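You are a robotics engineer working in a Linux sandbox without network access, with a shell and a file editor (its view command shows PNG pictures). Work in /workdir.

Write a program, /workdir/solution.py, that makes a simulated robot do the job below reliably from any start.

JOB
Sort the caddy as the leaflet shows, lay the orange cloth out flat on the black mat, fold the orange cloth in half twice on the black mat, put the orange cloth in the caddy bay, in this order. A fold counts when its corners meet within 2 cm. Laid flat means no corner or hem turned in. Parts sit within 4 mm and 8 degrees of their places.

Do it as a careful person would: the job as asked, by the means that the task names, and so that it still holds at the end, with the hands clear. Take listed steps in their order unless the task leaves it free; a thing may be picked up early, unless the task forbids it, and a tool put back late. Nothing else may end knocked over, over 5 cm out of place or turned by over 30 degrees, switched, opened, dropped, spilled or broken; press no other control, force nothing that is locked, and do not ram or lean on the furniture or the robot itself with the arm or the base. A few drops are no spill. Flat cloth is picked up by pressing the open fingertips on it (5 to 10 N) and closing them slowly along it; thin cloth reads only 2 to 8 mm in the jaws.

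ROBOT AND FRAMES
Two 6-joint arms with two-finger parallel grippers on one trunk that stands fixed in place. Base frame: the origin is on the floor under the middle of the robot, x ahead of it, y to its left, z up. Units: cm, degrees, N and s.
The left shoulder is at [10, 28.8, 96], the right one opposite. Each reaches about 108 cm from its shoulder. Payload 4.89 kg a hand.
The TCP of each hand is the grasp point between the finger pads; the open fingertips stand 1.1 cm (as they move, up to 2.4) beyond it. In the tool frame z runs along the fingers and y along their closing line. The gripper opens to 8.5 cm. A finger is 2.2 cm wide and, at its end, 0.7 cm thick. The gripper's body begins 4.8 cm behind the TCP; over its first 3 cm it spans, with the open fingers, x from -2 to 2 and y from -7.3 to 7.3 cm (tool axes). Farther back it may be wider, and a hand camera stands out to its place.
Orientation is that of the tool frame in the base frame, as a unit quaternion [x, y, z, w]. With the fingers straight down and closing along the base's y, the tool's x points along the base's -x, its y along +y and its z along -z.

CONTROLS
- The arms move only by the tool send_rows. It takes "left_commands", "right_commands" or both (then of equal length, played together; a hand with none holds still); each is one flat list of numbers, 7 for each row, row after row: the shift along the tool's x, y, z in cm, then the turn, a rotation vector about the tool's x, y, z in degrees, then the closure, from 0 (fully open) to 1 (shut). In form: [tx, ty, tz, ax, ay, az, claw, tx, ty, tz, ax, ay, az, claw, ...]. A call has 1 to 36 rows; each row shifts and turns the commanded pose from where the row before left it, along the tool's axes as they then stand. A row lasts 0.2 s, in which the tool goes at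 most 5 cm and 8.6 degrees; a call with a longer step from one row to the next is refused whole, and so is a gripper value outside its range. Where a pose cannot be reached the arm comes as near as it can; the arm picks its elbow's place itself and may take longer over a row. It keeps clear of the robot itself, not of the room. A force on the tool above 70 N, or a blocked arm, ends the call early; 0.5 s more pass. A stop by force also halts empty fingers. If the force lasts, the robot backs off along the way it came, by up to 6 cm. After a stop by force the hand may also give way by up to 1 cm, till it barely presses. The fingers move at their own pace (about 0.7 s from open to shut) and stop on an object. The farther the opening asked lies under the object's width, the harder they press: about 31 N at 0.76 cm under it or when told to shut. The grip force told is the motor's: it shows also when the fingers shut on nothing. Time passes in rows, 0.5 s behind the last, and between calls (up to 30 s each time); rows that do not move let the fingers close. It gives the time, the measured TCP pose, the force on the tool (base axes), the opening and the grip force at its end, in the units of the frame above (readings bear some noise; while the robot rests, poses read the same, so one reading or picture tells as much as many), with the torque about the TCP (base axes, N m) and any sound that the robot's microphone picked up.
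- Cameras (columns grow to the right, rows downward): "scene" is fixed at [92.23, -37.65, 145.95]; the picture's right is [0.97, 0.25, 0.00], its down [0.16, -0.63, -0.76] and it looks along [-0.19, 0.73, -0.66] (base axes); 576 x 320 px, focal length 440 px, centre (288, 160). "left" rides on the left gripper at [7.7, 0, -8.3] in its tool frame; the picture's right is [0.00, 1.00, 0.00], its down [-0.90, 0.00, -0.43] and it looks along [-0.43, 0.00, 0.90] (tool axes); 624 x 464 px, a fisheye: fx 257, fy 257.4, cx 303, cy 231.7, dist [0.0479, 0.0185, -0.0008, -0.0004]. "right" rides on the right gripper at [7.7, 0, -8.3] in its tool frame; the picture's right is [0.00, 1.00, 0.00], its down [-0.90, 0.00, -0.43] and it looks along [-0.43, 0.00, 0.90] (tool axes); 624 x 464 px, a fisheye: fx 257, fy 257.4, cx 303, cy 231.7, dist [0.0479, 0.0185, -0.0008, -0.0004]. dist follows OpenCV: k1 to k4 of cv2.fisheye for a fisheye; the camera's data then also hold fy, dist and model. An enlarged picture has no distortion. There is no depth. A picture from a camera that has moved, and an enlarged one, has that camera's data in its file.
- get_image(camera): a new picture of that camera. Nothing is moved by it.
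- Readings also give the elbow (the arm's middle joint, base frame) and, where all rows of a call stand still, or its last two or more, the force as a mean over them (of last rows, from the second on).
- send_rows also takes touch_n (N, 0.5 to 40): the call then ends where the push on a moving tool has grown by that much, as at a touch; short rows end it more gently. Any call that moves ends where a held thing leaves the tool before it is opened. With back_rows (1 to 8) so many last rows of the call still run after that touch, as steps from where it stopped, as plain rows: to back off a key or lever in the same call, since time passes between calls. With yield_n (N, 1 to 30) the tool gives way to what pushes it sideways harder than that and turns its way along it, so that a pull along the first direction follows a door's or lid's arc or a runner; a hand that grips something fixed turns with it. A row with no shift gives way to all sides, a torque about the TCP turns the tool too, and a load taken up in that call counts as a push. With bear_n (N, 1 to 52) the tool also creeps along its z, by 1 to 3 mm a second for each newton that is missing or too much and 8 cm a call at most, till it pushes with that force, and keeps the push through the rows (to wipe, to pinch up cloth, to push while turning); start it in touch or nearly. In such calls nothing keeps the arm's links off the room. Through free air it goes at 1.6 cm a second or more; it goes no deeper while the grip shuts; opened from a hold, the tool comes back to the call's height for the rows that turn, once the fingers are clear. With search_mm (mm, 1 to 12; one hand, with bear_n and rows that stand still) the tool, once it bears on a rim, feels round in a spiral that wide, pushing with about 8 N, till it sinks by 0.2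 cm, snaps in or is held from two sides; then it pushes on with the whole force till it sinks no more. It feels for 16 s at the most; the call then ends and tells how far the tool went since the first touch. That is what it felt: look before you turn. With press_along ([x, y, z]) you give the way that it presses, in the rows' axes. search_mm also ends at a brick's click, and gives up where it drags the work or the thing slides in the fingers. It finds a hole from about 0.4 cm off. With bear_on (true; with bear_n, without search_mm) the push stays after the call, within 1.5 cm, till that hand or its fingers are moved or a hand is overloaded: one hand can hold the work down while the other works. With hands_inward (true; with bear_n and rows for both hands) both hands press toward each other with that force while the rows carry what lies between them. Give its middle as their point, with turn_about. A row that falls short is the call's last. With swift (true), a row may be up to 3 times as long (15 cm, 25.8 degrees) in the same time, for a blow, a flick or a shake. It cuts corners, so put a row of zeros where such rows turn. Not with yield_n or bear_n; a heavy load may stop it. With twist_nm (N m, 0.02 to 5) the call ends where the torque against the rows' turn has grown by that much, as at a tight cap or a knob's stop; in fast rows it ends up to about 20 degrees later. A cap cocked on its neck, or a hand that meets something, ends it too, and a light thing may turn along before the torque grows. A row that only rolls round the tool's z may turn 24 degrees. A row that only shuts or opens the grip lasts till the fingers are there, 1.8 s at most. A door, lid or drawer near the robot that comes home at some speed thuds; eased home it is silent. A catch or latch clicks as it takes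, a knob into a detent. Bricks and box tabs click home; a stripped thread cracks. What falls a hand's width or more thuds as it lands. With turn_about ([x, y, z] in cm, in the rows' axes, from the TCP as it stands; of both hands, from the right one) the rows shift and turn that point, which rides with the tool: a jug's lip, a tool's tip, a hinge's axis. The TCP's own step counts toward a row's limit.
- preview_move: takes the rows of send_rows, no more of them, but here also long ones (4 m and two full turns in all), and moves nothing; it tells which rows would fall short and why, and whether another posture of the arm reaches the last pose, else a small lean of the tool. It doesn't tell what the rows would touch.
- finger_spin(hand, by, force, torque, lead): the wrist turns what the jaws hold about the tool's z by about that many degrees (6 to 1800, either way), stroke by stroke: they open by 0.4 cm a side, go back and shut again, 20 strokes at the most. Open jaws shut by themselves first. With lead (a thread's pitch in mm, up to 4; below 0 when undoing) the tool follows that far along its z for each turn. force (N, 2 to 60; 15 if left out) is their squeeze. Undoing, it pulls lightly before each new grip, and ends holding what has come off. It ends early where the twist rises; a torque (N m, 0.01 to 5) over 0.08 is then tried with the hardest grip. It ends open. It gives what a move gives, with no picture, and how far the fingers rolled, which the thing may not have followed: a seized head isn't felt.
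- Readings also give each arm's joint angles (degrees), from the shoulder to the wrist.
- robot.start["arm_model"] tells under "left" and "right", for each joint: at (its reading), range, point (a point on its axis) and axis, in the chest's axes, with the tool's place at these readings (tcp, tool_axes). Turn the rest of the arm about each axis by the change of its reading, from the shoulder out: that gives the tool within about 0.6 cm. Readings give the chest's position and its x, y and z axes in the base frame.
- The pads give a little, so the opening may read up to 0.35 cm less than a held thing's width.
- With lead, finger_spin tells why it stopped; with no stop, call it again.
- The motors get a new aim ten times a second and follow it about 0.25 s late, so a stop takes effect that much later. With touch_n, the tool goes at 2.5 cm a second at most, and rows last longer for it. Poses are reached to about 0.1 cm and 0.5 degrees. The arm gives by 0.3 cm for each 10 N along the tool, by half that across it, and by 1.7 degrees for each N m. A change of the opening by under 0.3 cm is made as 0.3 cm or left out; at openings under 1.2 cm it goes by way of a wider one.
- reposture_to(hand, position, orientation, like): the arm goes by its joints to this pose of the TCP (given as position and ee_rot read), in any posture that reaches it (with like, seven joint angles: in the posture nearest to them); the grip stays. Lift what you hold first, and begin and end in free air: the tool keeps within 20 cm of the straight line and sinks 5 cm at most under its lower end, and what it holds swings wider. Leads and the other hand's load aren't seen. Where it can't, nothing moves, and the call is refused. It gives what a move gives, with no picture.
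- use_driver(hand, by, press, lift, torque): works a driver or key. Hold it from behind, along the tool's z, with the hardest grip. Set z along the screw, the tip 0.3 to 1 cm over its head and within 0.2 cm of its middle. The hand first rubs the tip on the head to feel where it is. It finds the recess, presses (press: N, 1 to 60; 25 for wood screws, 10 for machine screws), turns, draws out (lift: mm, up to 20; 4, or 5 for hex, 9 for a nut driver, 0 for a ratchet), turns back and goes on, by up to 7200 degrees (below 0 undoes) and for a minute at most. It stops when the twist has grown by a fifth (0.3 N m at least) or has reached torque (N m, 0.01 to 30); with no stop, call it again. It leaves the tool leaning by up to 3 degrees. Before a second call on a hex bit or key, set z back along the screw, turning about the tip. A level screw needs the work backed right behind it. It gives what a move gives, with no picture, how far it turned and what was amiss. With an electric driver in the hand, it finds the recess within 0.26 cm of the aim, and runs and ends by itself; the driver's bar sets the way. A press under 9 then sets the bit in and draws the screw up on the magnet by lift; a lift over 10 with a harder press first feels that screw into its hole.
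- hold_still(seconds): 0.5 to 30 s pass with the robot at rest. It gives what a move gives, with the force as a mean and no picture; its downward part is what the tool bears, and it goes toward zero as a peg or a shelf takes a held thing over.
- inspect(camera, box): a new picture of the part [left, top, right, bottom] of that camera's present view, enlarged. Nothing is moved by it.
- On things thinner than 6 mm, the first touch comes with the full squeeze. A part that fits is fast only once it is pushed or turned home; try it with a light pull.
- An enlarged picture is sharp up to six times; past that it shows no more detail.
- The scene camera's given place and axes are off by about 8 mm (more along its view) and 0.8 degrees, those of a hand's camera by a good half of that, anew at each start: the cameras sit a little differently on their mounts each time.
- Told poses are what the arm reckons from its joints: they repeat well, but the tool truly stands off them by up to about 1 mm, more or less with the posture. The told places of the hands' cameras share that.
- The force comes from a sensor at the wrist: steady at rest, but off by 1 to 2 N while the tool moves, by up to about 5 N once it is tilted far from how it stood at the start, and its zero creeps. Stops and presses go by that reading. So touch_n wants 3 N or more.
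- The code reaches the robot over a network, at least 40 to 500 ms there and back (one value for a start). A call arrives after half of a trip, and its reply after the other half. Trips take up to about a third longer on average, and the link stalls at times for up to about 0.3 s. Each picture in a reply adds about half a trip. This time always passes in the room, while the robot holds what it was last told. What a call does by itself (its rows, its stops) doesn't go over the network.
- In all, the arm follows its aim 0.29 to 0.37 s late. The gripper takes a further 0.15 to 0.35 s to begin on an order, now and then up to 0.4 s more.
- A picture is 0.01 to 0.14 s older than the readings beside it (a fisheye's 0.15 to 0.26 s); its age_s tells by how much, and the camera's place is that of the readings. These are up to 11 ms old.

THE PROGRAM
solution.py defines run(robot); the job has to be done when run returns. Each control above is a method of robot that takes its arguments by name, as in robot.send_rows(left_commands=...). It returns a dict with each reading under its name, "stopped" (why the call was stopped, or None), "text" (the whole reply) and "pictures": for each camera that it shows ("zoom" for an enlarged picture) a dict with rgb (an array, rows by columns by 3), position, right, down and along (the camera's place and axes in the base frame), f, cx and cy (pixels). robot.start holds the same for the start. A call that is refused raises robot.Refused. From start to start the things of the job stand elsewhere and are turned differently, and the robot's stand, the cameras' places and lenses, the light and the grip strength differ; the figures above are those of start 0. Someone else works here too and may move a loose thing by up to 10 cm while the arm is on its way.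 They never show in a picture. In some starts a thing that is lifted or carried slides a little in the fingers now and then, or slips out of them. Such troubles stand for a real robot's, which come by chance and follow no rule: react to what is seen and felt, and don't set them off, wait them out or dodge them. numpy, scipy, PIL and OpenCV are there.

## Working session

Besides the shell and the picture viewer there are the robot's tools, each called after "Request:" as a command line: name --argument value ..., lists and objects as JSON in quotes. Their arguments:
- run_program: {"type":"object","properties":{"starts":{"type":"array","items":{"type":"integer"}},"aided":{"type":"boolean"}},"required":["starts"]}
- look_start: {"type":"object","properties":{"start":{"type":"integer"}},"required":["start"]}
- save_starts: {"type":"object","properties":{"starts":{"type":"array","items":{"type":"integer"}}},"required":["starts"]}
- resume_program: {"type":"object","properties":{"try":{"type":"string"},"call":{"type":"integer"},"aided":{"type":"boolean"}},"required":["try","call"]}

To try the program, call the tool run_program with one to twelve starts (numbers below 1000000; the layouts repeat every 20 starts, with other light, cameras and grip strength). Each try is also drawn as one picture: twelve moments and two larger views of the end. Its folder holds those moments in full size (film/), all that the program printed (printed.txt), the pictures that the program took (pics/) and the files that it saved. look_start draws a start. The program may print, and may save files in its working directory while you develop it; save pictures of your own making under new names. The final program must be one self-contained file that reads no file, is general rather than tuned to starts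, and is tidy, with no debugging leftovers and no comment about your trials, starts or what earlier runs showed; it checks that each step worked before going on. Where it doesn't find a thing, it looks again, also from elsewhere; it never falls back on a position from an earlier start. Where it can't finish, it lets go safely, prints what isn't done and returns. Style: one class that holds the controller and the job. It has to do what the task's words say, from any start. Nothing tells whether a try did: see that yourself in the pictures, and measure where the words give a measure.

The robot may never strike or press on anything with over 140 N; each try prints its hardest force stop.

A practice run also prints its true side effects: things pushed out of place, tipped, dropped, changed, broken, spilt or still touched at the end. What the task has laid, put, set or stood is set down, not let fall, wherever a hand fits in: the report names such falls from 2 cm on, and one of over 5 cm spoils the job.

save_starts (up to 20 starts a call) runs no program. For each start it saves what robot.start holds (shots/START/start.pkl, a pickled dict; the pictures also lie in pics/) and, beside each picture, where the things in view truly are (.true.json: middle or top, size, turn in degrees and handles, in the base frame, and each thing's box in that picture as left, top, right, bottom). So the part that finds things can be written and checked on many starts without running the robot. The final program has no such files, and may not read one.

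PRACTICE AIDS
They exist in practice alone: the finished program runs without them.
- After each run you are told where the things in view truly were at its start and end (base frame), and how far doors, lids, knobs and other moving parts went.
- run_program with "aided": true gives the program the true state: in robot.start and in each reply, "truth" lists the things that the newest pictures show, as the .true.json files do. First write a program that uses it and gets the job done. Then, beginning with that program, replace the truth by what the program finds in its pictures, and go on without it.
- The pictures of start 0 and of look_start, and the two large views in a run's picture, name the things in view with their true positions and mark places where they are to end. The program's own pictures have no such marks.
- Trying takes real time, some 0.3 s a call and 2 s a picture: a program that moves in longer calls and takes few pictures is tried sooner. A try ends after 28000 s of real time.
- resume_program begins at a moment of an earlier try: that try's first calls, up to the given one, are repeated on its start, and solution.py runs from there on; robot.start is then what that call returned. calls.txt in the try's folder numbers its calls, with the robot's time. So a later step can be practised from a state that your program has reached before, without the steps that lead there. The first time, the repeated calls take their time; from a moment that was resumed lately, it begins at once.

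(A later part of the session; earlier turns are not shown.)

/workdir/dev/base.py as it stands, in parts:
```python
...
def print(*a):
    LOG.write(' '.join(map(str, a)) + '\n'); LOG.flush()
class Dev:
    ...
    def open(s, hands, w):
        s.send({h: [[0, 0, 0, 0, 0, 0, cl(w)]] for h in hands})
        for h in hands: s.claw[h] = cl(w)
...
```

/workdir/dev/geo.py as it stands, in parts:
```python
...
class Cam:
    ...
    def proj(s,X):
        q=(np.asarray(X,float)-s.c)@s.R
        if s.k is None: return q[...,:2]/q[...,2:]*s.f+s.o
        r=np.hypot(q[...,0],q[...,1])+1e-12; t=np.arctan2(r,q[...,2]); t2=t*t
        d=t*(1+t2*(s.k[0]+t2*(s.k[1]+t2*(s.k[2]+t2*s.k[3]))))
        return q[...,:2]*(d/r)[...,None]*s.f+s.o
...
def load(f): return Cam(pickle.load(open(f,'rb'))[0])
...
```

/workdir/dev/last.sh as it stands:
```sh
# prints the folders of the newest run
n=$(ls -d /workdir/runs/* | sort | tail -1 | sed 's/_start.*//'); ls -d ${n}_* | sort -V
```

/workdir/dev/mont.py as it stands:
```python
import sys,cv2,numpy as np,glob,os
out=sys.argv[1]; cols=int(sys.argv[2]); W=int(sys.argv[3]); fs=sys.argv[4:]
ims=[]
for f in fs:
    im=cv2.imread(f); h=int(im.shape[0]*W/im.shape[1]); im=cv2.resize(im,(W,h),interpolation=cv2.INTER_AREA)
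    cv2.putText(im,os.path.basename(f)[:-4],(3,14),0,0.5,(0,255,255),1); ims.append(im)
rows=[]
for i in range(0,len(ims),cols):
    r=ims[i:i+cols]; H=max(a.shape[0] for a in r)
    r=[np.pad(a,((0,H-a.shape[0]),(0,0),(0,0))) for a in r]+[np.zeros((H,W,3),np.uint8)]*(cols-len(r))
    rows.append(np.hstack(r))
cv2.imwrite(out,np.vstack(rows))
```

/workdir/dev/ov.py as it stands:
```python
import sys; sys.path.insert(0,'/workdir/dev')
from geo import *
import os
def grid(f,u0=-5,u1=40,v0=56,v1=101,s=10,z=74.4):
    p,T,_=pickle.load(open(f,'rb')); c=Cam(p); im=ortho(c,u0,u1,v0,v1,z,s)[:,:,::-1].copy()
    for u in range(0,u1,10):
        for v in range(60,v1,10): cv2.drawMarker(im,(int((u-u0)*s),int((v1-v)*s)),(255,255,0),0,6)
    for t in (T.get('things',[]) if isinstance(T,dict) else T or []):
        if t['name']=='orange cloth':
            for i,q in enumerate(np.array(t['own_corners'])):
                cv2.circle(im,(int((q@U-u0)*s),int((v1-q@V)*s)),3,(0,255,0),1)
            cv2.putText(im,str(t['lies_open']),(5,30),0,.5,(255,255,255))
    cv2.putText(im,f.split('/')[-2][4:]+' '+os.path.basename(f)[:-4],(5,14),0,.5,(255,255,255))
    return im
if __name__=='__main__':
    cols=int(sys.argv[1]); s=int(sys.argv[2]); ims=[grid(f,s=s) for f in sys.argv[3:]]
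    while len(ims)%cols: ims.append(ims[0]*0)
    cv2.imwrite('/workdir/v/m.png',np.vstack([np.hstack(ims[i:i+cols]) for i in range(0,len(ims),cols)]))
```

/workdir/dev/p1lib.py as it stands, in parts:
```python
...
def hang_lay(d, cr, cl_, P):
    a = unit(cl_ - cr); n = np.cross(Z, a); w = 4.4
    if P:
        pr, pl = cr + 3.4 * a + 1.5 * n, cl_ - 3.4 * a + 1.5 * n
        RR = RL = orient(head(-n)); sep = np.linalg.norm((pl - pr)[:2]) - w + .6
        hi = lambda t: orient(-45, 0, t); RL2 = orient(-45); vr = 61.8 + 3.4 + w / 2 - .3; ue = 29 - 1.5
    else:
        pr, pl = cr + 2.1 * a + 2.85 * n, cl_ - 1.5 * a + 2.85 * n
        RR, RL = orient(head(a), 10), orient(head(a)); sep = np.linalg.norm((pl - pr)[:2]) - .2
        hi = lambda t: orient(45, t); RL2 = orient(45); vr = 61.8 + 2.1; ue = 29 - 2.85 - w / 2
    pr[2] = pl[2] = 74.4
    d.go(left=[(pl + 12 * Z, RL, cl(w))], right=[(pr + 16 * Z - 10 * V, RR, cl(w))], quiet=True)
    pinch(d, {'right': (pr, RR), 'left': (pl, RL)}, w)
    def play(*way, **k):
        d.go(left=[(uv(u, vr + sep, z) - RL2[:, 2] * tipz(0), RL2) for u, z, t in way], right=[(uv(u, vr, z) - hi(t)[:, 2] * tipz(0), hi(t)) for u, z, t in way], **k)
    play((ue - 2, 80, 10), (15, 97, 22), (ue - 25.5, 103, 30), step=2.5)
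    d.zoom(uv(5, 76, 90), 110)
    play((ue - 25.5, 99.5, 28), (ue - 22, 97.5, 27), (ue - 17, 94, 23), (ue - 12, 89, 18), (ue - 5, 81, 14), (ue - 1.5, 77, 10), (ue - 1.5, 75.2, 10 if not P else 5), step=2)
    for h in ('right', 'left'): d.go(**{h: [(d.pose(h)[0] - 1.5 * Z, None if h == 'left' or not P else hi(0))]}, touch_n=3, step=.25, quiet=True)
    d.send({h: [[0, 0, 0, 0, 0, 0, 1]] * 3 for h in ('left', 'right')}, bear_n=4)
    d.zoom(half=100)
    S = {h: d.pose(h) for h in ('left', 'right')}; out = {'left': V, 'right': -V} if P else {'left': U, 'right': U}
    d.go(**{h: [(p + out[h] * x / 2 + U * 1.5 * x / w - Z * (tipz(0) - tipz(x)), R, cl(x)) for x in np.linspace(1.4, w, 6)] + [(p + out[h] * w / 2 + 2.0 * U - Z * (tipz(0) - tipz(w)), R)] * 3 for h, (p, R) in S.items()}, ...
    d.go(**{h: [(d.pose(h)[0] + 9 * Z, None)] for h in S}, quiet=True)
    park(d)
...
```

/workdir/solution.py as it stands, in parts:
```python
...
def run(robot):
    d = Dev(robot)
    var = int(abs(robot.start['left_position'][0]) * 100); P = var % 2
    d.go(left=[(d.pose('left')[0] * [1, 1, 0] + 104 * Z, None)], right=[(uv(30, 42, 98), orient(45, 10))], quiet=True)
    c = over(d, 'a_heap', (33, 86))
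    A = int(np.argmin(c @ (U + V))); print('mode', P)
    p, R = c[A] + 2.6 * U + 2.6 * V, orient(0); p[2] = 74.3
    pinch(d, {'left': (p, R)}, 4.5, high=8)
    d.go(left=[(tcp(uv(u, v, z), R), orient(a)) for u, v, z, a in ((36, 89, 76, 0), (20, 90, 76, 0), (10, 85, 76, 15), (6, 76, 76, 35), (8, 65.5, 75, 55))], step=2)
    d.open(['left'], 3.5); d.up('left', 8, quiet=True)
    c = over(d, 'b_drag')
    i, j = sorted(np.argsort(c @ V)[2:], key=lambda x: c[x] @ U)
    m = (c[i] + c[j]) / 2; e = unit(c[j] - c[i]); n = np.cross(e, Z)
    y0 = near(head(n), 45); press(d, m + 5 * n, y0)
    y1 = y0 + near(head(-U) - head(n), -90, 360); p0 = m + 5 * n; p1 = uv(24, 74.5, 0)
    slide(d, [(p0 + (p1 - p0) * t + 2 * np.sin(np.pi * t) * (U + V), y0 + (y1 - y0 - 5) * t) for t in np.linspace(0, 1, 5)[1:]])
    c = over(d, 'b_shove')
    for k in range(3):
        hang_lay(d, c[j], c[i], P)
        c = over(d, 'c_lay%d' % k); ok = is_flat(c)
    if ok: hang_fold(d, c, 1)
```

```bash
cd /workdir; for f in solution.py dev/p1lib.py; do sed -i 's/None if h == .left. or not P else hi(0)/None/; s/10 if not P else 5/10 if not P else 7/; s/vr = 61.8 + 3.4/vr = 61.2 + 3.4/; s/uv(24, 74.5, 0)/uv(24, 74.2, 0)/' $f; done
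```

```text
(no output)
```

Request:
run_program --starts '[0,3,4,13,6,9,10,12]' --aided true

```text
start 0: the program ran to its end; ended at 185 s after 85 calls; force stops 0; side effects: none; picture: runs/022_start0/film.png
truly, at the start (base frame, cm): blue guitar polish bottle middle [83.8, 27.0, 79.1], turned -45.0 degrees; yellow fretboard oil bottle middle [88.5, 22.3, 78.6], turned -45.0 degrees; green string cleaner bottle middle [77.4, 25.3, 78.1], turned -45.0 degrees; white nut lubricant bottle middle [86.8, 15.9, 77.6], turned -45.0 degrees; red wax pot middle [75.7, 18.9, 76.5], turned -45.0 degrees; purple coarse fret eraser middle [80.4, 14.2, 76.7], turned -45.0 degrees; pink fine fret eraser middle [82.1, 20.6, 76.7], turned -45.0 degrees; orange cloth middle [96.6, 35.7, 75.6], its own corners [[96.6, 45.8, 74.1], [87.1, 35.0, 74.1], [99.2, 26.5, 74.1], [108.1, 36.4, 74.2]], 32% lying open; black mat top [66.5, 44.6, 74.2], turned -45.0 degrees; caddy bay top [82.1, 20.6, 74.7], turned -45.0 degrees
truly, at the end (base frame, cm): blue guitar polish bottle middle [83.8, 27.0, 79.1], turned -45.0 degrees; yellow fretboard oil bottle middle [88.5, 22.3, 78.6], turned -45.0 degrees; green string cleaner bottle middle [77.4, 25.3, 78.1], turned -45.0 degrees; white nut lubricant bottle middle [86.8, 15.9, 77.6], turned -45.0 degrees; red wax pot middle [75.7, 18.9, 76.5], turned -45.0 degrees; purple coarse fret eraser middle [80.4, 14.2, 76.7], turned -45.0 degrees; pink fine fret eraser middle [82.1, 20.6, 76.7], turned -45.0 degrees; orange cloth middle [62.1, 45.2, 75.5], its own corners [[77.9, 34.1, 75.0], [68.8, 49.2, 74.3], [47.1, 46.6, 74.3], [63.4, 51.0, 74.3]], 44% lying open; black mat top [66.5, 44.6, 74.2], turned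 -45.0 degrees; caddy bay top [82.1, 20.6, 74.7], turned -45.0 degrees; care kit caddy middle [86.3, 16.4, 75.3], turned -45.0 degrees

start 3: the program ran to its end; ended at 204 s after 84 calls; force stops 0; side effects: none; picture: runs/022_start3/film.png
truly, at the start (base frame, cm): blue guitar polish bottle middle [83.8, 27.0, 79.1], turned -45.0 degrees; yellow fretboard oil bottle middle [88.5, 22.3, 78.6], turned -45.0 degrees; green string cleaner bottle middle [77.4, 25.2, 78.1], turned -45.0 degrees; white nut lubricant bottle middle [86.8, 15.9, 77.6], turned -45.0 degrees; red wax pot middle [75.7, 18.9, 76.5], turned -45.0 degrees; purple coarse fret eraser middle [80.4, 14.2, 76.7], turned -45.0 degrees; pink fine fret eraser middle [82.1, 20.6, 76.7], turned -45.0 degrees; orange cloth middle [96.6, 35.7, 75.6], its own corners [[96.6, 45.8, 74.1], [87.1, 35.0, 74.1], [99.2, 26.5, 74.1], [108.1, 36.4, 74.2]], 32% lying open; black mat top [66.5, 44.6, 74.2], turned -45.0 degrees; caddy bay top [82.1, 20.6, 74.7], turned -45.0 degrees; care kit caddy middle [86.3, 16.3, 75.3], turned -45.0 degrees
truly, at the end (base frame, cm): blue guitar polish bottle middle [83.8, 27.0, 79.1], turned -45.0 degrees; yellow fretboard oil bottle middle [88.5, 22.3, 78.6], turned -45.0 degrees; green string cleaner bottle middle [77.4, 25.2, 78.1], turned -45.0 degrees; white nut lubricant bottle middle [86.8, 15.9, 77.6], turned -45.0 degrees; red wax pot middle [75.7, 18.9, 76.5], turned -45.0 degrees; purple coarse fret eraser middle [80.4, 14.2, 76.7], turned -45.0 degrees; pink fine fret eraser middle [82.1, 20.6, 76.7], turned -45.0 degrees; orange cloth middle [56.6, 40.2, 75.2], its own corners [[59.7, 35.4, 74.3], [51.0, 55.4, 74.4], [54.4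, 38.0, 74.3], [65.2, 25.8, 74.3]], 53% lying open; black mat top [66.5, 44.6, 74.2], turned -45.0 degrees; caddy bay top [82.1, 20.6, 74.7], turned -45.0 degrees; care kit caddy middle [86.3, 16.3, 75.3], turned -45.0 degrees

start 4: the program ran to its end; ended at 237 s after 88 calls; force stops 0; side effects: none; picture: runs/022_start4/film.png
truly, at the start (base frame, cm): blue guitar polish bottle middle [83.8, 27.0, 79.1], turned -45.0 degrees; yellow fretboard oil bottle middle [88.5, 22.3, 78.6], turned -45.0 degrees; green string cleaner bottle middle [77.4, 25.3, 78.1], turned -45.0 degrees; white nut lubricant bottle middle [86.8, 15.9, 77.6], turned -45.0 degrees; red wax pot middle [75.7, 18.9, 76.5], turned -45.0 degrees; purple coarse fret eraser middle [80.4, 14.2, 76.7], turned -45.0 degrees; pink fine fret eraser middle [82.1, 20.6, 76.7], turned -45.0 degrees; orange cloth middle [96.6, 35.7, 75.6], its own corners [[96.6, 45.8, 74.1], [87.1, 35.0, 74.1], [99.2, 26.5, 74.1], [108.1, 36.4, 74.2]], 32% lying open; black mat top [66.5, 44.6, 74.2], turned -45.0 degrees; caddy bay top [82.1, 20.6, 74.7], turned -45.0 degrees; blue t-shirt middle [32.8, 81.8, 77.1], its own corners (two of the hem, then the upper outer ends) [[25.4, 80.7, 74.4], [29.5, 80.1, 74.4], [39.2, 78.4, 74.3], [22.3, 84.5, 74.3]], the middle of its top edge [43.8, 88.8, 75.6], 18% lying open
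truly, at the end (base frame, cm): blue guitar polish bottle middle [83.8, 27.0, 79.1], turned -45.0 degrees; yellow fretboard oil bottle middle [88.5, 22.3, 78.6], turned -45.0 degrees; green string cleaner bottle middle [77.4, 25.3, 78.1], turned -45.0 degrees; white nut lubricant bottle middle [86.8, 15.9, 77.6], turned -45.0 degrees; red wax pot middle [75.7, 18.9, 76.5], turned -45.0 degrees; purple coarse fret eraser middle [80.4, 14.2, 76.7], turned -45.0 degrees; pink fine fret eraser middle [82.1, 20.6, 76.7], turned -45.0 degrees; orange cloth middle [65.8, 42.1, 75.0], its own corners [[75.3, 37.5, 74.5], [62.8, 50.0, 75.8], [51.8, 51.5, 74.3], [65.4, 39.4, 74.3]], 37% lying open; black mat top [66.5, 44.6, 74.2], turned -45.0 degrees; caddy bay top [82.1, 20.6, 74.7], turned -45.0 degrees; leaflet middle [100.9, 60.1, 87.3], turned -49.0 degrees; care kit caddy middle [86.3, 16.4, 75.3], turned -45.0 degrees

start 13: the program ran to its end; ended at 205 s after 92 calls; force stops 1, the hardest at 71 N; side effects: none; picture: runs/022_start13/film.png
truly, at the start (base frame, cm): blue guitar polish bottle middle [83.8, 27.0, 79.1], turned -45.0 degrees; yellow fretboard oil bottle middle [88.5, 22.3, 78.6], turned -45.0 degrees; green string cleaner bottle middle [77.4, 25.3, 78.1], turned -45.0 degrees; white nut lubricant bottle middle [86.8, 15.9, 77.6], turned -45.0 degrees; red wax pot middle [75.7, 18.9, 76.5], turned -45.0 degrees; purple coarse fret eraser middle [80.4, 14.2, 76.7], turned -45.0 degrees; pink fine fret eraser middle [82.1, 20.6, 76.7], turned -45.0 degrees; orange cloth middle [96.6, 35.7, 75.6], its own corners [[96.6, 45.8, 74.1], [87.1, 35.0, 74.1], [99.2, 26.5, 74.1], [108.1, 36.4, 74.2]], 32% lying open;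 black mat top [66.5, 44.6, 74.2], turned -45.0 degrees; caddy bay top [82.1, 20.6, 74.7], turned -45.0 degrees
truly, at the end (base frame, cm): blue guitar polish bottle middle [83.8, 27.0, 79.1], turned -45.0 degrees; yellow fretboard oil bottle middle [88.5, 22.3, 78.6], turned -45.0 degrees; green string cleaner bottle middle [77.4, 25.3, 78.1], turned -45.0 degrees; white nut lubricant bottle middle [86.8, 15.9, 77.6], turned -45.0 degrees; red wax pot middle [75.7, 18.9, 76.5], turned -45.0 degrees; purple coarse fret eraser middle [80.4, 14.2, 76.7], turned -45.0 degrees; pink fine fret eraser middle [82.1, 20.6, 76.7], turned -45.0 degrees; orange cloth middle [72.3, 48.0, 75.3], its own corners [[85.9, 33.7, 74.2], [76.6, 52.5, 74.6], [63.5, 46.4, 74.3], [70.9, 48.9, 74.3]], 38% lying open; black mat top [66.5, 44.6, 74.2], turned -45.0 degrees; caddy bay top [82.1, 20.6, 74.7], turned -45.0 degrees; care kit caddy middle [86.3, 16.4, 75.3], turned -45.0 degrees

start 6: the program ran to its end; ended at 189 s after 83 calls; force stops 0; side effects: none; picture: runs/022_start6/film.png
truly, at the start (base frame, cm): blue guitar polish bottle middle [83.8, 27.0, 79.1], turned -45.0 degrees; yellow fretboard oil bottle middle [88.5, 22.3, 78.6], turned -45.0 degrees; green string cleaner bottle middle [77.4, 25.2, 78.1], turned -45.0 degrees; white nut lubricant bottle middle [86.8, 15.9, 77.6], turned -45.0 degrees; red wax pot middle [75.7, 18.9, 76.5], turned -45.0 degrees; purple coarse fret eraser middle [80.4, 14.2, 76.7], turned -45.0 degrees; pink fine fret eraser middle [82.1, 20.6, 76.7], turned -45.0 degrees; orange cloth middle [96.6, 35.7, 75.6], its own corners [[96.6, 45.8, 74.1], [87.1, 35.0, 74.1], [99.2, 26.5, 74.1], [108.1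, 36.4, 74.2]], 32% lying open; black mat top [66.5, 44.6, 74.2], turned -45.0 degrees; caddy bay top [82.1, 20.6, 74.7], turned -45.0 degrees; care kit caddy middle [86.3, 16.3, 75.3], turned -45.0 degrees; blue t-shirt middle [32.9, 81.8, 77.1], its own corners (two of the hem, then the upper outer ends) [[25.4, 80.7, 74.4], [29.5, 80.1, 74.4], [39.2, 78.3, 74.3], [22.3, 84.5, 74.3]], the middle of its top edge [43.8, 88.8, 75.6], 18% lying open
truly, at the end (base frame, cm): blue guitar polish bottle middle [83.8, 27.0, 79.1], turned -45.0 degrees; yellow fretboard oil bottle middle [88.5, 22.3, 78.6], turned -45.0 degrees; green string cleaner bottle middle [77.4, 25.2, 78.1], turned -45.0 degrees; white nut lubricant bottle middle [86.8, 15.9, 77.6], turned -45.0 degrees; red wax pot middle [75.7, 18.9, 76.5], turned -45.0 degrees; purple coarse fret eraser middle [80.4, 14.2, 76.7], turned -45.0 degrees; pink fine fret eraser middle [82.1, 20.6, 76.7], turned -45.0 degrees; orange cloth middle [62.3, 39.2, 74.4], its own corners [[82.4, 40.0, 74.3], [62.9, 58.6, 74.3], [42.9, 39.0, 74.0], [64.1, 22.7, 74.3]], 97% lying open; black mat top [66.5, 44.6, 74.2], turned -45.0 degrees; caddy bay top [82.1, 20.6, 74.7], turned -45.0 degrees; care kit caddy middle [86.3, 16.3, 75.3], turned -45.0 degrees

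start 9: the program ran to its end; ended at 195 s after 83 calls; force stops 0; side effects: none; picture: runs/022_start9/film.png
truly, at the start (base frame, cm): blue guitar polish bottle middle [83.8, 27.0, 79.1], turned -45.0 degrees; yellow fretboard oil bottle middle [88.5, 22.3, 78.6], turned -45.0 degrees; green string cleaner bottle middle [77.4, 25.2, 78.1], turned -45.0 degrees; white nut lubricant bottle middle [86.8, 15.9, 77.6], turned -45.0 degrees; red wax pot middle [75.7, 18.9, 76.5], turned -45.0 degrees; purple coarse fret eraser middle [80.4, 14.2, 76.7], turned -45.0 degrees; pink fine fret eraser middle [82.1, 20.6, 76.7], turned -45.0 degrees; orange cloth middle [96.6, 35.7, 75.6], its own corners [[96.6, 45.8, 74.1], [87.1, 35.0, 74.1], [99.2, 26.5, 74.1], [108.1, 36.4, 74.2]], 32% lying open; black mat top [66.5, 44.6, 74.2], turned -45.0 degrees; caddy bay top [82.1, 20.6, 74.7], turned -45.0 degrees
truly, at the end (base frame, cm): blue guitar polish bottle middle [83.8, 27.0, 79.1], turned -45.0 degrees; yellow fretboard oil bottle middle [88.5, 22.3, 78.6], turned -45.0 degrees; green string cleaner bottle middle [77.4, 25.2, 78.1], turned -45.0 degrees; white nut lubricant bottle middle [86.8, 15.9, 77.6], turned -45.0 degrees; red wax pot middle [75.7, 18.9, 76.5], turned -45.0 degrees; purple coarse fret eraser middle [80.4, 14.2, 76.7], turned -45.0 degrees; pink fine fret eraser middle [82.1, 20.6, 76.7], turned -45.0 degrees; orange cloth middle [65.6, 37.9, 74.5], its own corners [[82.9, 40.1, 74.5], [69.4, 56.3, 74.3], [46.8, 40.1, 74.3], [64.9, 24.0, 74.3]], 85% lying open; black mat top [66.5, 44.6, 74.2], turned -45.0 degrees; caddy bay top [82.1, 20.6, 74.7], turned -45.0 degrees; care kit caddy middle [86.3, 16.3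, 75.3], turned -45.0 degrees

start 10: the program ran to its end; ended at 206 s after 83 calls; force stops 0; side effects: none; picture: runs/022_start10/film.png
truly, at the start (base frame, cm): blue guitar polish bottle middle [83.8, 27.0, 79.1], turned -45.0 degrees; yellow fretboard oil bottle middle [88.5, 22.3, 78.6], turned -45.0 degrees; green string cleaner bottle middle [77.4, 25.2, 78.1], turned -45.0 degrees; white nut lubricant bottle middle [86.8, 15.9, 77.6], turned -45.0 degrees; red wax pot middle [75.7, 18.9, 76.5], turned -45.0 degrees; purple coarse fret eraser middle [80.4, 14.2, 76.7], turned -45.0 degrees; pink fine fret eraser middle [82.1, 20.6, 76.7], turned -45.0 degrees; orange cloth middle [96.6, 35.7, 75.6], its own corners [[96.6, 45.8, 74.1], [87.1, 35.0, 74.1], [99.2, 26.5, 74.1], [108.1, 36.4, 74.2]], 32% lying open; black mat top [66.5, 44.6, 74.2], turned -45.0 degrees; caddy bay top [82.1, 20.6, 74.7], turned -45.0 degrees
truly, at the end (base frame, cm): blue guitar polish bottle middle [83.8, 27.0, 79.1], turned -45.0 degrees; yellow fretboard oil bottle middle [88.5, 22.3, 78.6], turned -45.0 degrees; green string cleaner bottle middle [77.4, 25.2, 78.1], turned -45.0 degrees; white nut lubricant bottle middle [86.8, 15.9, 77.6], turned -45.0 degrees; red wax pot middle [75.7, 18.9, 76.5], turned -45.0 degrees; purple coarse fret eraser middle [80.4, 14.2, 76.7], turned -45.0 degrees; pink fine fret eraser middle [82.1, 20.6, 76.7], turned -45.0 degrees; orange cloth middle [63.7, 39.6, 74.4], its own corners [[83.8, 41.5, 74.3], [62.3, 58.6, 75.5], [44.8, 36.9, 74.0], [63.7, 23.5, 74.3]], 96% lying open; black mat top [66.5, 44.6, 74.2], turned -45.0 degrees; caddy bay top [82.1, 20.6, 74.7], turned -45.0 degrees; care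 kit caddy middle [86.3, 16.3, 75.3], turned -45.0 degrees

start 12: the program ran to its end; ended at 202 s after 83 calls; force stops 0; side effects: none; picture: runs/022_start12/film.png
truly, at the start (base frame, cm): blue guitar polish bottle middle [83.8, 27.0, 79.1], turned -45.0 degrees; yellow fretboard oil bottle middle [88.5, 22.3, 78.6], turned -45.0 degrees; green string cleaner bottle middle [77.4, 25.2, 78.1], turned -45.0 degrees; white nut lubricant bottle middle [86.8, 15.9, 77.6], turned -45.0 degrees; red wax pot middle [75.7, 18.9, 76.5], turned -45.0 degrees; purple coarse fret eraser middle [80.4, 14.2, 76.7], turned -45.0 degrees; pink fine fret eraser middle [82.1, 20.6, 76.7], turned -45.0 degrees; orange cloth middle [96.6, 35.7, 75.6], its own corners [[96.6, 45.8, 74.1], [87.1, 35.0, 74.1], [99.2, 26.5, 74.1], [108.1, 36.4, 74.2]], 32% lying open; black mat top [66.5, 44.6, 74.2], turned -45.0 degrees; caddy bay top [82.1, 20.6, 74.7], turned -45.0 degrees; care kit caddy middle [86.3, 16.3, 75.3], turned -45.0 degrees; blue t-shirt middle [32.9, 81.8, 77.1], its own corners (two of the hem, then the upper outer ends) [[25.4, 80.7, 74.4], [29.5, 80.1, 74.4], [39.2, 78.3, 74.3], [22.3, 84.5, 74.3]], the middle of its top edge [43.8, 88.8, 75.6], 18% lying open
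truly, at the end (base frame, cm): blue guitar polish bottle middle [83.8, 27.0, 79.1], turned -45.0 degrees; yellow fretboard oil bottle middle [88.5, 22.3, 78.6], turned -45.0 degrees; green string cleaner bottle middle [77.4, 25.2, 78.1], turned -45.0 degrees; white nut lubricant bottle middle [86.8, 15.9, 77.6], turned -45.0 degrees; red wax pot middle [75.7, 18.9, 76.5], turned -45.0 degrees; purple coarse fret eraser middle [80.4, 14.2, 76.7], turned -45.0 degrees; pink fine fret eraser middle [82.1, 20.6, 76.7], turned -45.0 degrees; orange cloth middle [62.5, 40.6, 74.5], its own corners [[82.4, 40.8, 74.5], [62.9, 59.8, 74.3], [43.3, 39.7, 74.1], [64.7, 24.8, 74.3]], 94% lying open; black mat top [66.5, 44.6, 74.2], turned -45.0 degrees; caddy bay top [82.1, 20.6, 74.7], turned -45.0 degrees; care kit caddy middle [86.3, 16.3, 75.3], turned -45.0 degrees
```

```bash
cd /workdir; for r in $(sh dev/last.sh); do echo $r $(grep -E "mode|sides|sg|MISM" $r/log.txt); echo $(grep -E "\]  F" $r/log.txt | sed -E 's/^(.).* o ([0-9.]+) ([0-9.]+) .*/\1:\2\/\3/') $(grep -c "left the" $r/log.txt); done; R=$(dirname $r)/$(basename $r | cut -c1-3); python3 dev/ov.py 8 5 $(for n in b_shove c_lay0 c_lay1 c_lay2; do for k in 0 3 4 13 6 9 10 12; do echo ${R}_start$k/$n.pkl; done; done)
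```

```text
/workdir/runs/022_start0 mode 1 sides [18.3 21.1 26.8 24.6 25.3 19.4] sides [20.9 25.9 27.8 25.1 27.3 21.9] sides [22.3 17.6 21.9 16.9 23.5 4. ]
l:0.56/3.4 r:0.28/31.1 l:0.71/20.1 r:0.0/24.4 l:0.0/25.3 r:0.0/25.6 l:0.19/31.3 0
/workdir/runs/022_start3 mode 1 sides [19.9 21.4 26.7 22.9 21.6 23.5] sides [11.1 21.8 17.7 16.3 4.2 23.2] sides [11.1 21.8 17.7 16.3 4.2 23.2]
l:0.34/13.3 r:0.23/9.7 l:0.27/5.4 r:0.27/6.3 l:0.0/29.9 r:0.0/30.5 l:0.0/28.3 0
/workdir/runs/022_start4 mode 1 sides [24.5 20.8 25.8 27.9 26.4 22.6] sides [20.6 19.5 21.9 12.4 23.2 8.9] sides [10.1 17.7 11.2 18.2 19.3 7.8]
l:0.55/3.8 r:0.25/21.5 l:0.44/3.1 r:0.0/17.7 l:1.27/20.4 r:0.0/18.0 l:0.72/19.1 1
/workdir/runs/022_start6 mode 0 sides [26.6 25.2 28. 27.5 27.2 26.4] sides [24.7 25.3 28.1 24.5 26.9 24.2] sides [25.2 26.9 28. 26.7 27.9 25.4]
l:0.27/43.0 r:0.23/8.1 l:0.23/16.4 r:0.99/35.5 l:0.23/42.5 r:1.18/36.2 l:0.23/42.8 0
/workdir/runs/022_start9 mode 0 sides [26.3 27.7 27.8 27.5 27.9 26.8] sides [25.5 27.9 27.9 26.4 28.2 25.5] sides [24.2 21.1 27.8 24.2 25.5 23.1]
l:0.4/9.2 r:0.26/5.5 l:0.23/29.7 r:0.43/4.3 l:0.26/5.7 r:0.49/6.5 l:0.33/3.6 0
/workdir/runs/022_start10 mode 0 sides [26.8 26.9 27.7 24.6 27.5 25.5] sides [26.7 27.5 27.8 20.6 26.8 24.2] sides [27. 27.5 27.9 23.2 27.8 24.9]
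l:1.21/26.9 r:0.36/29.8 l:0.24/29.8 r:0.27/12.5 l:0.56/3.4 r:0.68/7.0 l:0.44/3.1 0
/workdir/runs/022_start12 mode 0 sides [24.5 27.1 27.9 27.2 27.5 25.8] sides [25.9 25.3 28.1 26.8 26.9 26.1] sides [23.9 27.2 28.1 26.1 27.7 24.8]
l:0.28/43.3 r:0.28/16.8 l:0.24/44.0 r:0.28/43.6 l:0.24/43.7 r:0.36/4.9 l:0.24/43.6 0
/workdir/runs/022_start13 mode 1 sides [20.1 20.1 13.8 7.7 17.5 4.5] sides [19.3 19.3 14.5 7.8 16.5 4.8] sides [21.4 21. 14.5 7.8 18.2 4.8]
l:0.28/24.2 r:0.0/21.3 l:0.12/2.8 r:0.0/21.3 l:0.0/9.9 r:0.0/20.6 l:0.0/20.5 0
```

View /workdir/v/m.png

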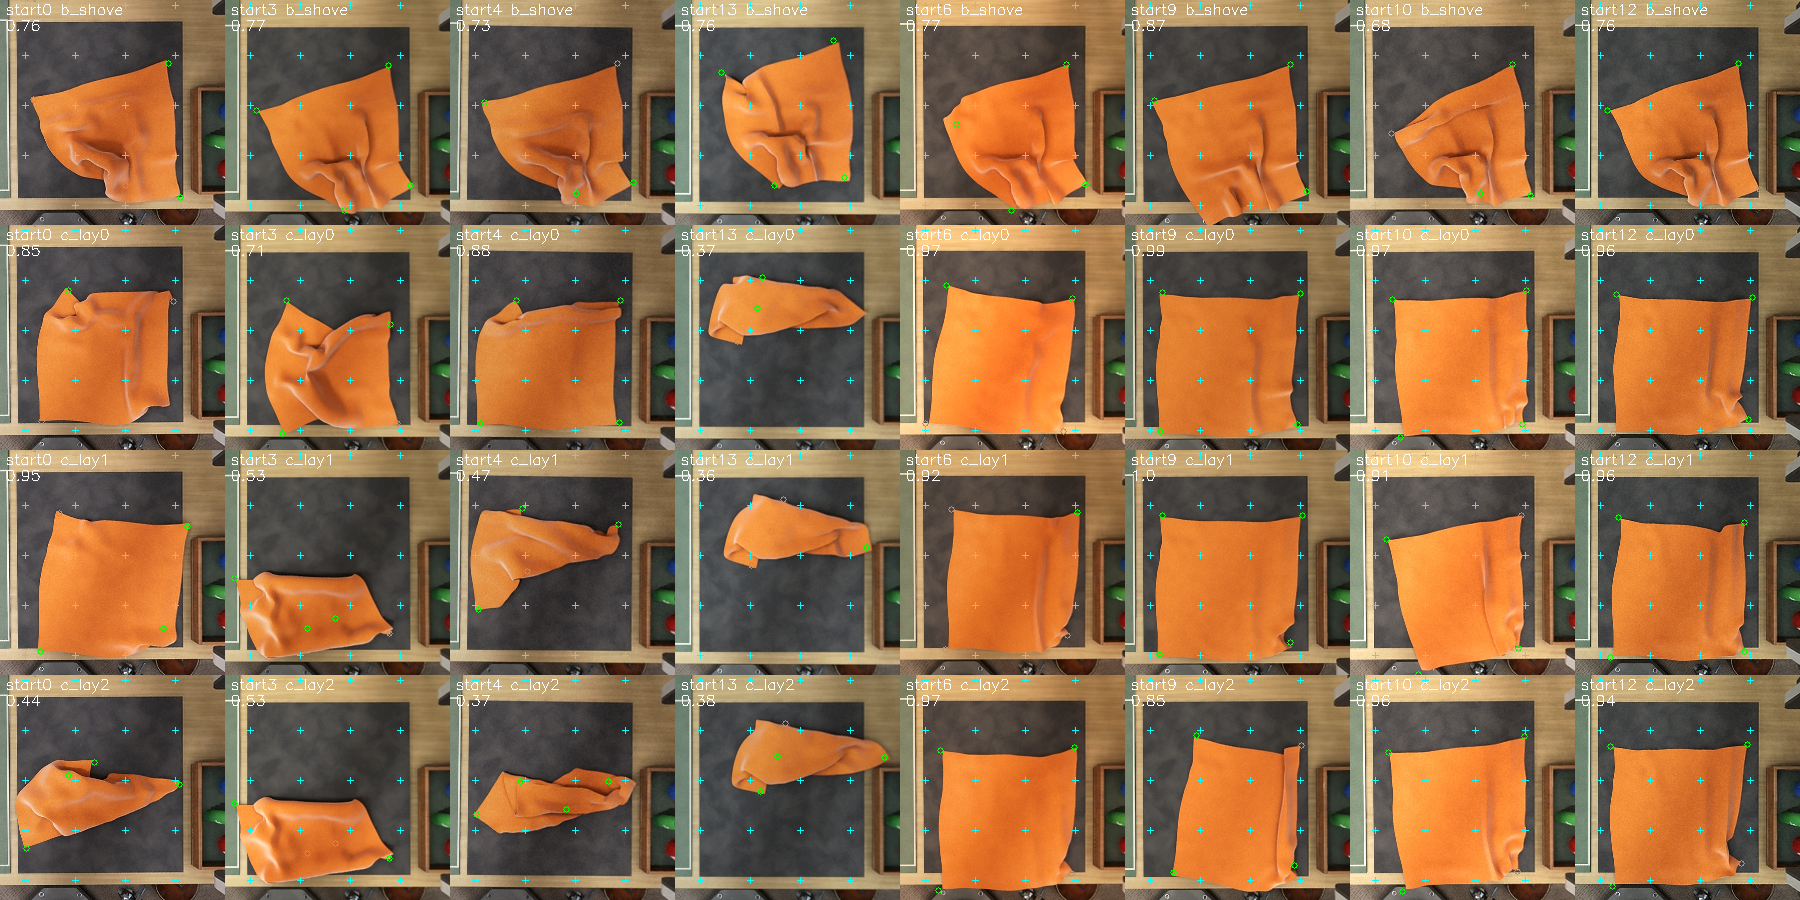

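```bash
cd /workdir; python3 dev/mont.py v/m.png 4 450 $(for n in e03 e04; do for k in 6 9 10 12; do echo runs/022_start$k/$n.png; done; done); sed -n 11,30p runs/022_start12/log.txt | cut -c1-140; grep -n -B3 -A3 "STOP" runs/022_start13/log.txt | grep -v "changed by" | grep -A2 -B2 STOP | cut -c1-200
```

```text
  e02 cloth [[27.8, 88.3, 74.4], [1.5, 79.0, 74.3], [20.3, 60.3, 74.3], [31.9, 63.0, 74.4]] open 0.76 top 78.0  wall 115
b_shove
STOP stopped in row 8 (right hand): the force on the tool changed by as much as was asked; the 
STOP stopped in row 8 (left hand): the force on the tool changed by as much as was asked; the c
r t 75.9 [28.9, 64.4, 76.9]  F [0.9, 0.1, 7.7] o 0.28 16.8 [39, 65, 0, 47, 122, 87, -15]
l t 75.9 [25.3, 86.4, 76.9]  F [-1.7, -0.5, 6.7] o 0.24 44.0 [-11, 46, 0, 81, 128, 89, 42]
l t 80.8 [-1.6, 85.6, 105.1] err 0.38 F [-0.7, -0.6, 0.3] o 0.24 43.0 [-33, 9, 0, 92, 102, 90, 11]
r t 80.8 [-1.5, 62.7, 104.6] err 0.46 F [-0.4, 0.1, -0.2] o 0.28 17.0 [60, 55, 0, 33, 117, 97, 13]
  e03 cloth [[-0.8, 87.1, 101.0], [-2.2, 87.0, 80.3], [-2.5, 59.8, 80.1], [-0.7, 62.6, 101.2]] open 0.14 top 104.4  wall 200
l t 86.5 [22.5, 85.8, 77.6] err 0.04 F [-0.1, -0.1, 0.9] o 0.24 44.3 [-13, 43, 0, 86, 130, 90, 31]
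r t 86.5 [22.5, 63.5, 77.6] err 0.08 F [0.5, 0.5, 0.4] o 0.28 16.5 [43, 64, 0, 48, 122, 89, -1]
STOP stopped in row 5 (right hand): the force on the tool changed by as much as was asked; the 
STOP stopped in row 5 (left hand): the force on the tool changed by as much as was asked; the c
  e04 cloth [[24.1, 87.2, 74.3], [3.3, 87.2, 74.3], [2.6, 59.3, 74.1], [23.5, 62.5, 74.3]] open 0.8 top 76.5  wall 243
l t 94.2 [26.7, 85.8, 76.7] err 0.04 F [-1.4, 0.3, 4.3] o 4.4 0.2 [-10, 47, 0, 80, 127, 90, 34]
r t 94.2 [26.7, 63.7, 76.6] err 0.25 F [-0.5, 0.9, 3.8] o 4.36 0.4 [40, 64, 0, 49, 124, 89, -4]
  e05 cloth [[30.4, 86.5, 74.3], [3.3, 87.2, 74.3], [2.7, 59.3, 74.1], [29.8, 62.0, 74.3]] open 0.96 top 76.1  wall 261
c_lay0
sides [24.5 27.1 27.9 27.2 27.5 25.8]
STOP stopped in row 8 (right hand): the force on the tool changed by as much as was asked; the 
35-l t 136.9 [28.0, 81.3, 76.7] err 5.85 F [-7.0, 10.5, 64.8] o 0.0 9.8 [-7, 45, 0, 85, 130, 90, -121]
36-r t 136.9 [19.2, 64.3, 78.7] err 7.11 F [0.7, 0.3, 0.0] o 0.0 21.6 [44, 68, 0, 36, 110, 84, -175]
37:STOP stopped in row 2 (left hand): the force on the tool passed its limit at 71 N (the readings
38-  e07 cloth [[32.4, 80.3, 75.0], [14.4, 90.8, 74.7], [9.1, 77.8, 74.3], [12.9, 84.4, 74.3]] open 0.36 top 77.6  wall 340
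39-l t 143.6 [30.0, 83.6, 76.5] err 0.07 F [-1.2, 0.9, 3.3] o 4.44 0.1 [-7, 48, 0, 78, 127, 90, -121]
--
47-r t 185.1 [21.9, 65.9, 88.4] err 26.00 F [1.1, 0.3, 0.2] o 0.0 20.7 [43, 72, 0, 12, 88, 86, -130]
48-  e09 cloth [[33.4, 81.5, 74.2], [16.6, 91.0, 74.6], [10.3, 77.9, 74.3], [14.4, 84.6, 74.3]] open 0.36 top 77.5  wall 406
49:STOP stopped in row 1 (left hand): the arm was blocked (arm near the other arm); the commanded 
50-l t 187.0 [29.3, 83.1, 77.0] err 8.61 F [-0.4, -0.1, -0.2] o 0.0 20.8 [-7, 47, 0, 79, 126, 90, -144]
51-r t 187.0 [20.9, 65.9, 89.0] err 12.49 F [0.7, 0.4, -0.1] o 0.0 20.7 [44, 73, 0, 9, 86, 88, -136]
```

View /workdir/v/m.png

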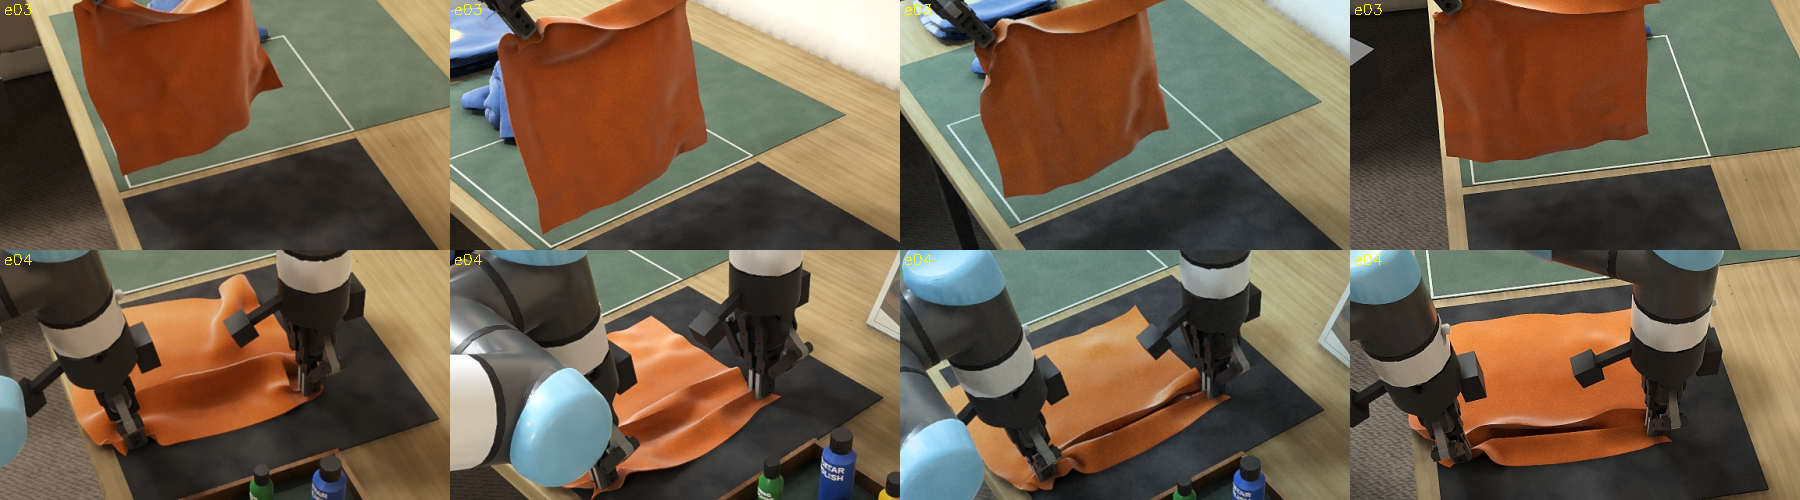

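```bash
cd /workdir; cat > /tmp/a.py <<'E'
import sys; sys.path.insert(0,'dev')
from geo import *
def plan(c,z,s=1,x0=35,x1=115,y0=-15,y1=85):
    xx,yy=np.meshgrid(np.arange(x0,x1,1/s),np.arange(y1,y0,-1/s))
    m=c.proj(np.dstack([xx,yy,xx*0+z])).astype(np.float32)
    return cv2.remap(c.blur if s==1 else c.rgb,m[...,0],m[...,1],cv2.INTER_LINEAR)
ims=[]
for k in range(20):
    s=pickle.load(open(f'shots/{k}/start.pkl','rb'))
    C={n:Cam(p) for n,p in s['pictures'].items()}
    for c in C.values(): c.blur=cv2.GaussianBlur(c.rgb,(0,0),2)
    zs=np.arange(55,92,1.); sc=[]
    for z in zs:
        P={n:plan(c,z).astype(float) for n,c in C.items()}
        t=0
        for h in ('left','right'):
            ok=(P['scene'].min(2)>8)&(P[h].min(2)>8)
            f=lambda a:np.log(a[ok]+10)@np.array([[.33,1,0],[.33,-1,1],[.33,0,-1]])
            a,b=f(P['scene']),f(P[h]); a-=a.mean(0); b-=b.mean(0)
            t+=((a*b).sum(0)/np.sqrt((a*a).sum(0)*(b*b).sum(0))).mean()
        sc.append(t)
    z=zs[np.argmax(sc)]; print(k,z,round(max(sc),2),np.round(s['left_position']),np.round(s['right_position']),np.round(s['pictures']['scene']['position']))
    ims.append(plan(C['scene'],z,2)[:,:,::-1])
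cv2.imwrite('v/m.png',np.vstack([np.hstack(ims[:10]),np.hstack(ims[10:])]))
E
python3 /tmp/a.py
```

```text
0 75.0 0.98 [ 53.  42. 103.] [ 56.  -5. 101.] [ 92. -38. 146.]
1 75.0 1.07 [ 48.  49. 100.] [ 56.  -4. 107.] [ 91. -23. 154.]
2 75.0 1.0 [52. 54. 99.] [ 56.   0. 101.] [ 77. -26. 153.]
3 75.0 1.07 [ 59.  53. 102.] [ 56.   1. 101.] [ 93. -27. 157.]
4 75.0 1.08 [ 45.  48. 102.] [ 56.  -7. 107.] [ 81. -28. 154.]
5 73.0 1.07 [ 50.  48. 101.] [ 56.  -1. 106.] [108. -24. 154.]
6 72.0 0.74 [ 45.  47. 101.] [56. -0. 99.] [100. -26. 151.]
7 77.0 1.26 [ 57.  47. 108.] [ 56.  -5. 107.] [ 75. -28. 155.]
8 75.0 0.97 [ 59.  51. 107.] [ 56.  -0. 103.] [107. -32. 136.]
9 76.0 1.15 [ 54.  53. 108.] [ 56.   1. 108.] [ 73. -45. 141.]
10 75.0 1.11 [ 52.  52. 107.] [ 56.  -2. 102.] [ 90. -34. 153.]
11 75.0 0.89 [ 49.  38. 100.] [ 56.  -1. 109.] [ 75. -36. 156.]
12 74.0 0.75 [43. 44. 98.] [ 56.   2. 103.] [105. -12. 158.]
13 75.0 0.93 [ 58.  49. 103.] [ 56.  -6. 102.] [106. -32. 151.]
14 74.0 1.14 [ 50.  56. 100.] [ 56.  -2. 108.] [ 84. -29. 154.]
15 75.0 0.95 [ 60.  50. 107.] [56. -5. 99.] [ 89. -23. 154.]
16 78.0 0.83 [ 53.  56. 108.] [ 56.   2. 103.] [107. -30. 133.]
17 74.0 1.05 [ 54.  47. 108.] [ 56.  -7. 103.] [110. -32. 137.]
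18 74.0 1.17 [ 48.  53. 101.] [ 56.   0. 108.] [ 90. -30. 147.]
19 74.0 0.99 [ 47.  44. 106.] [ 56.  -4. 102.] [ 91. -15. 160.]
```

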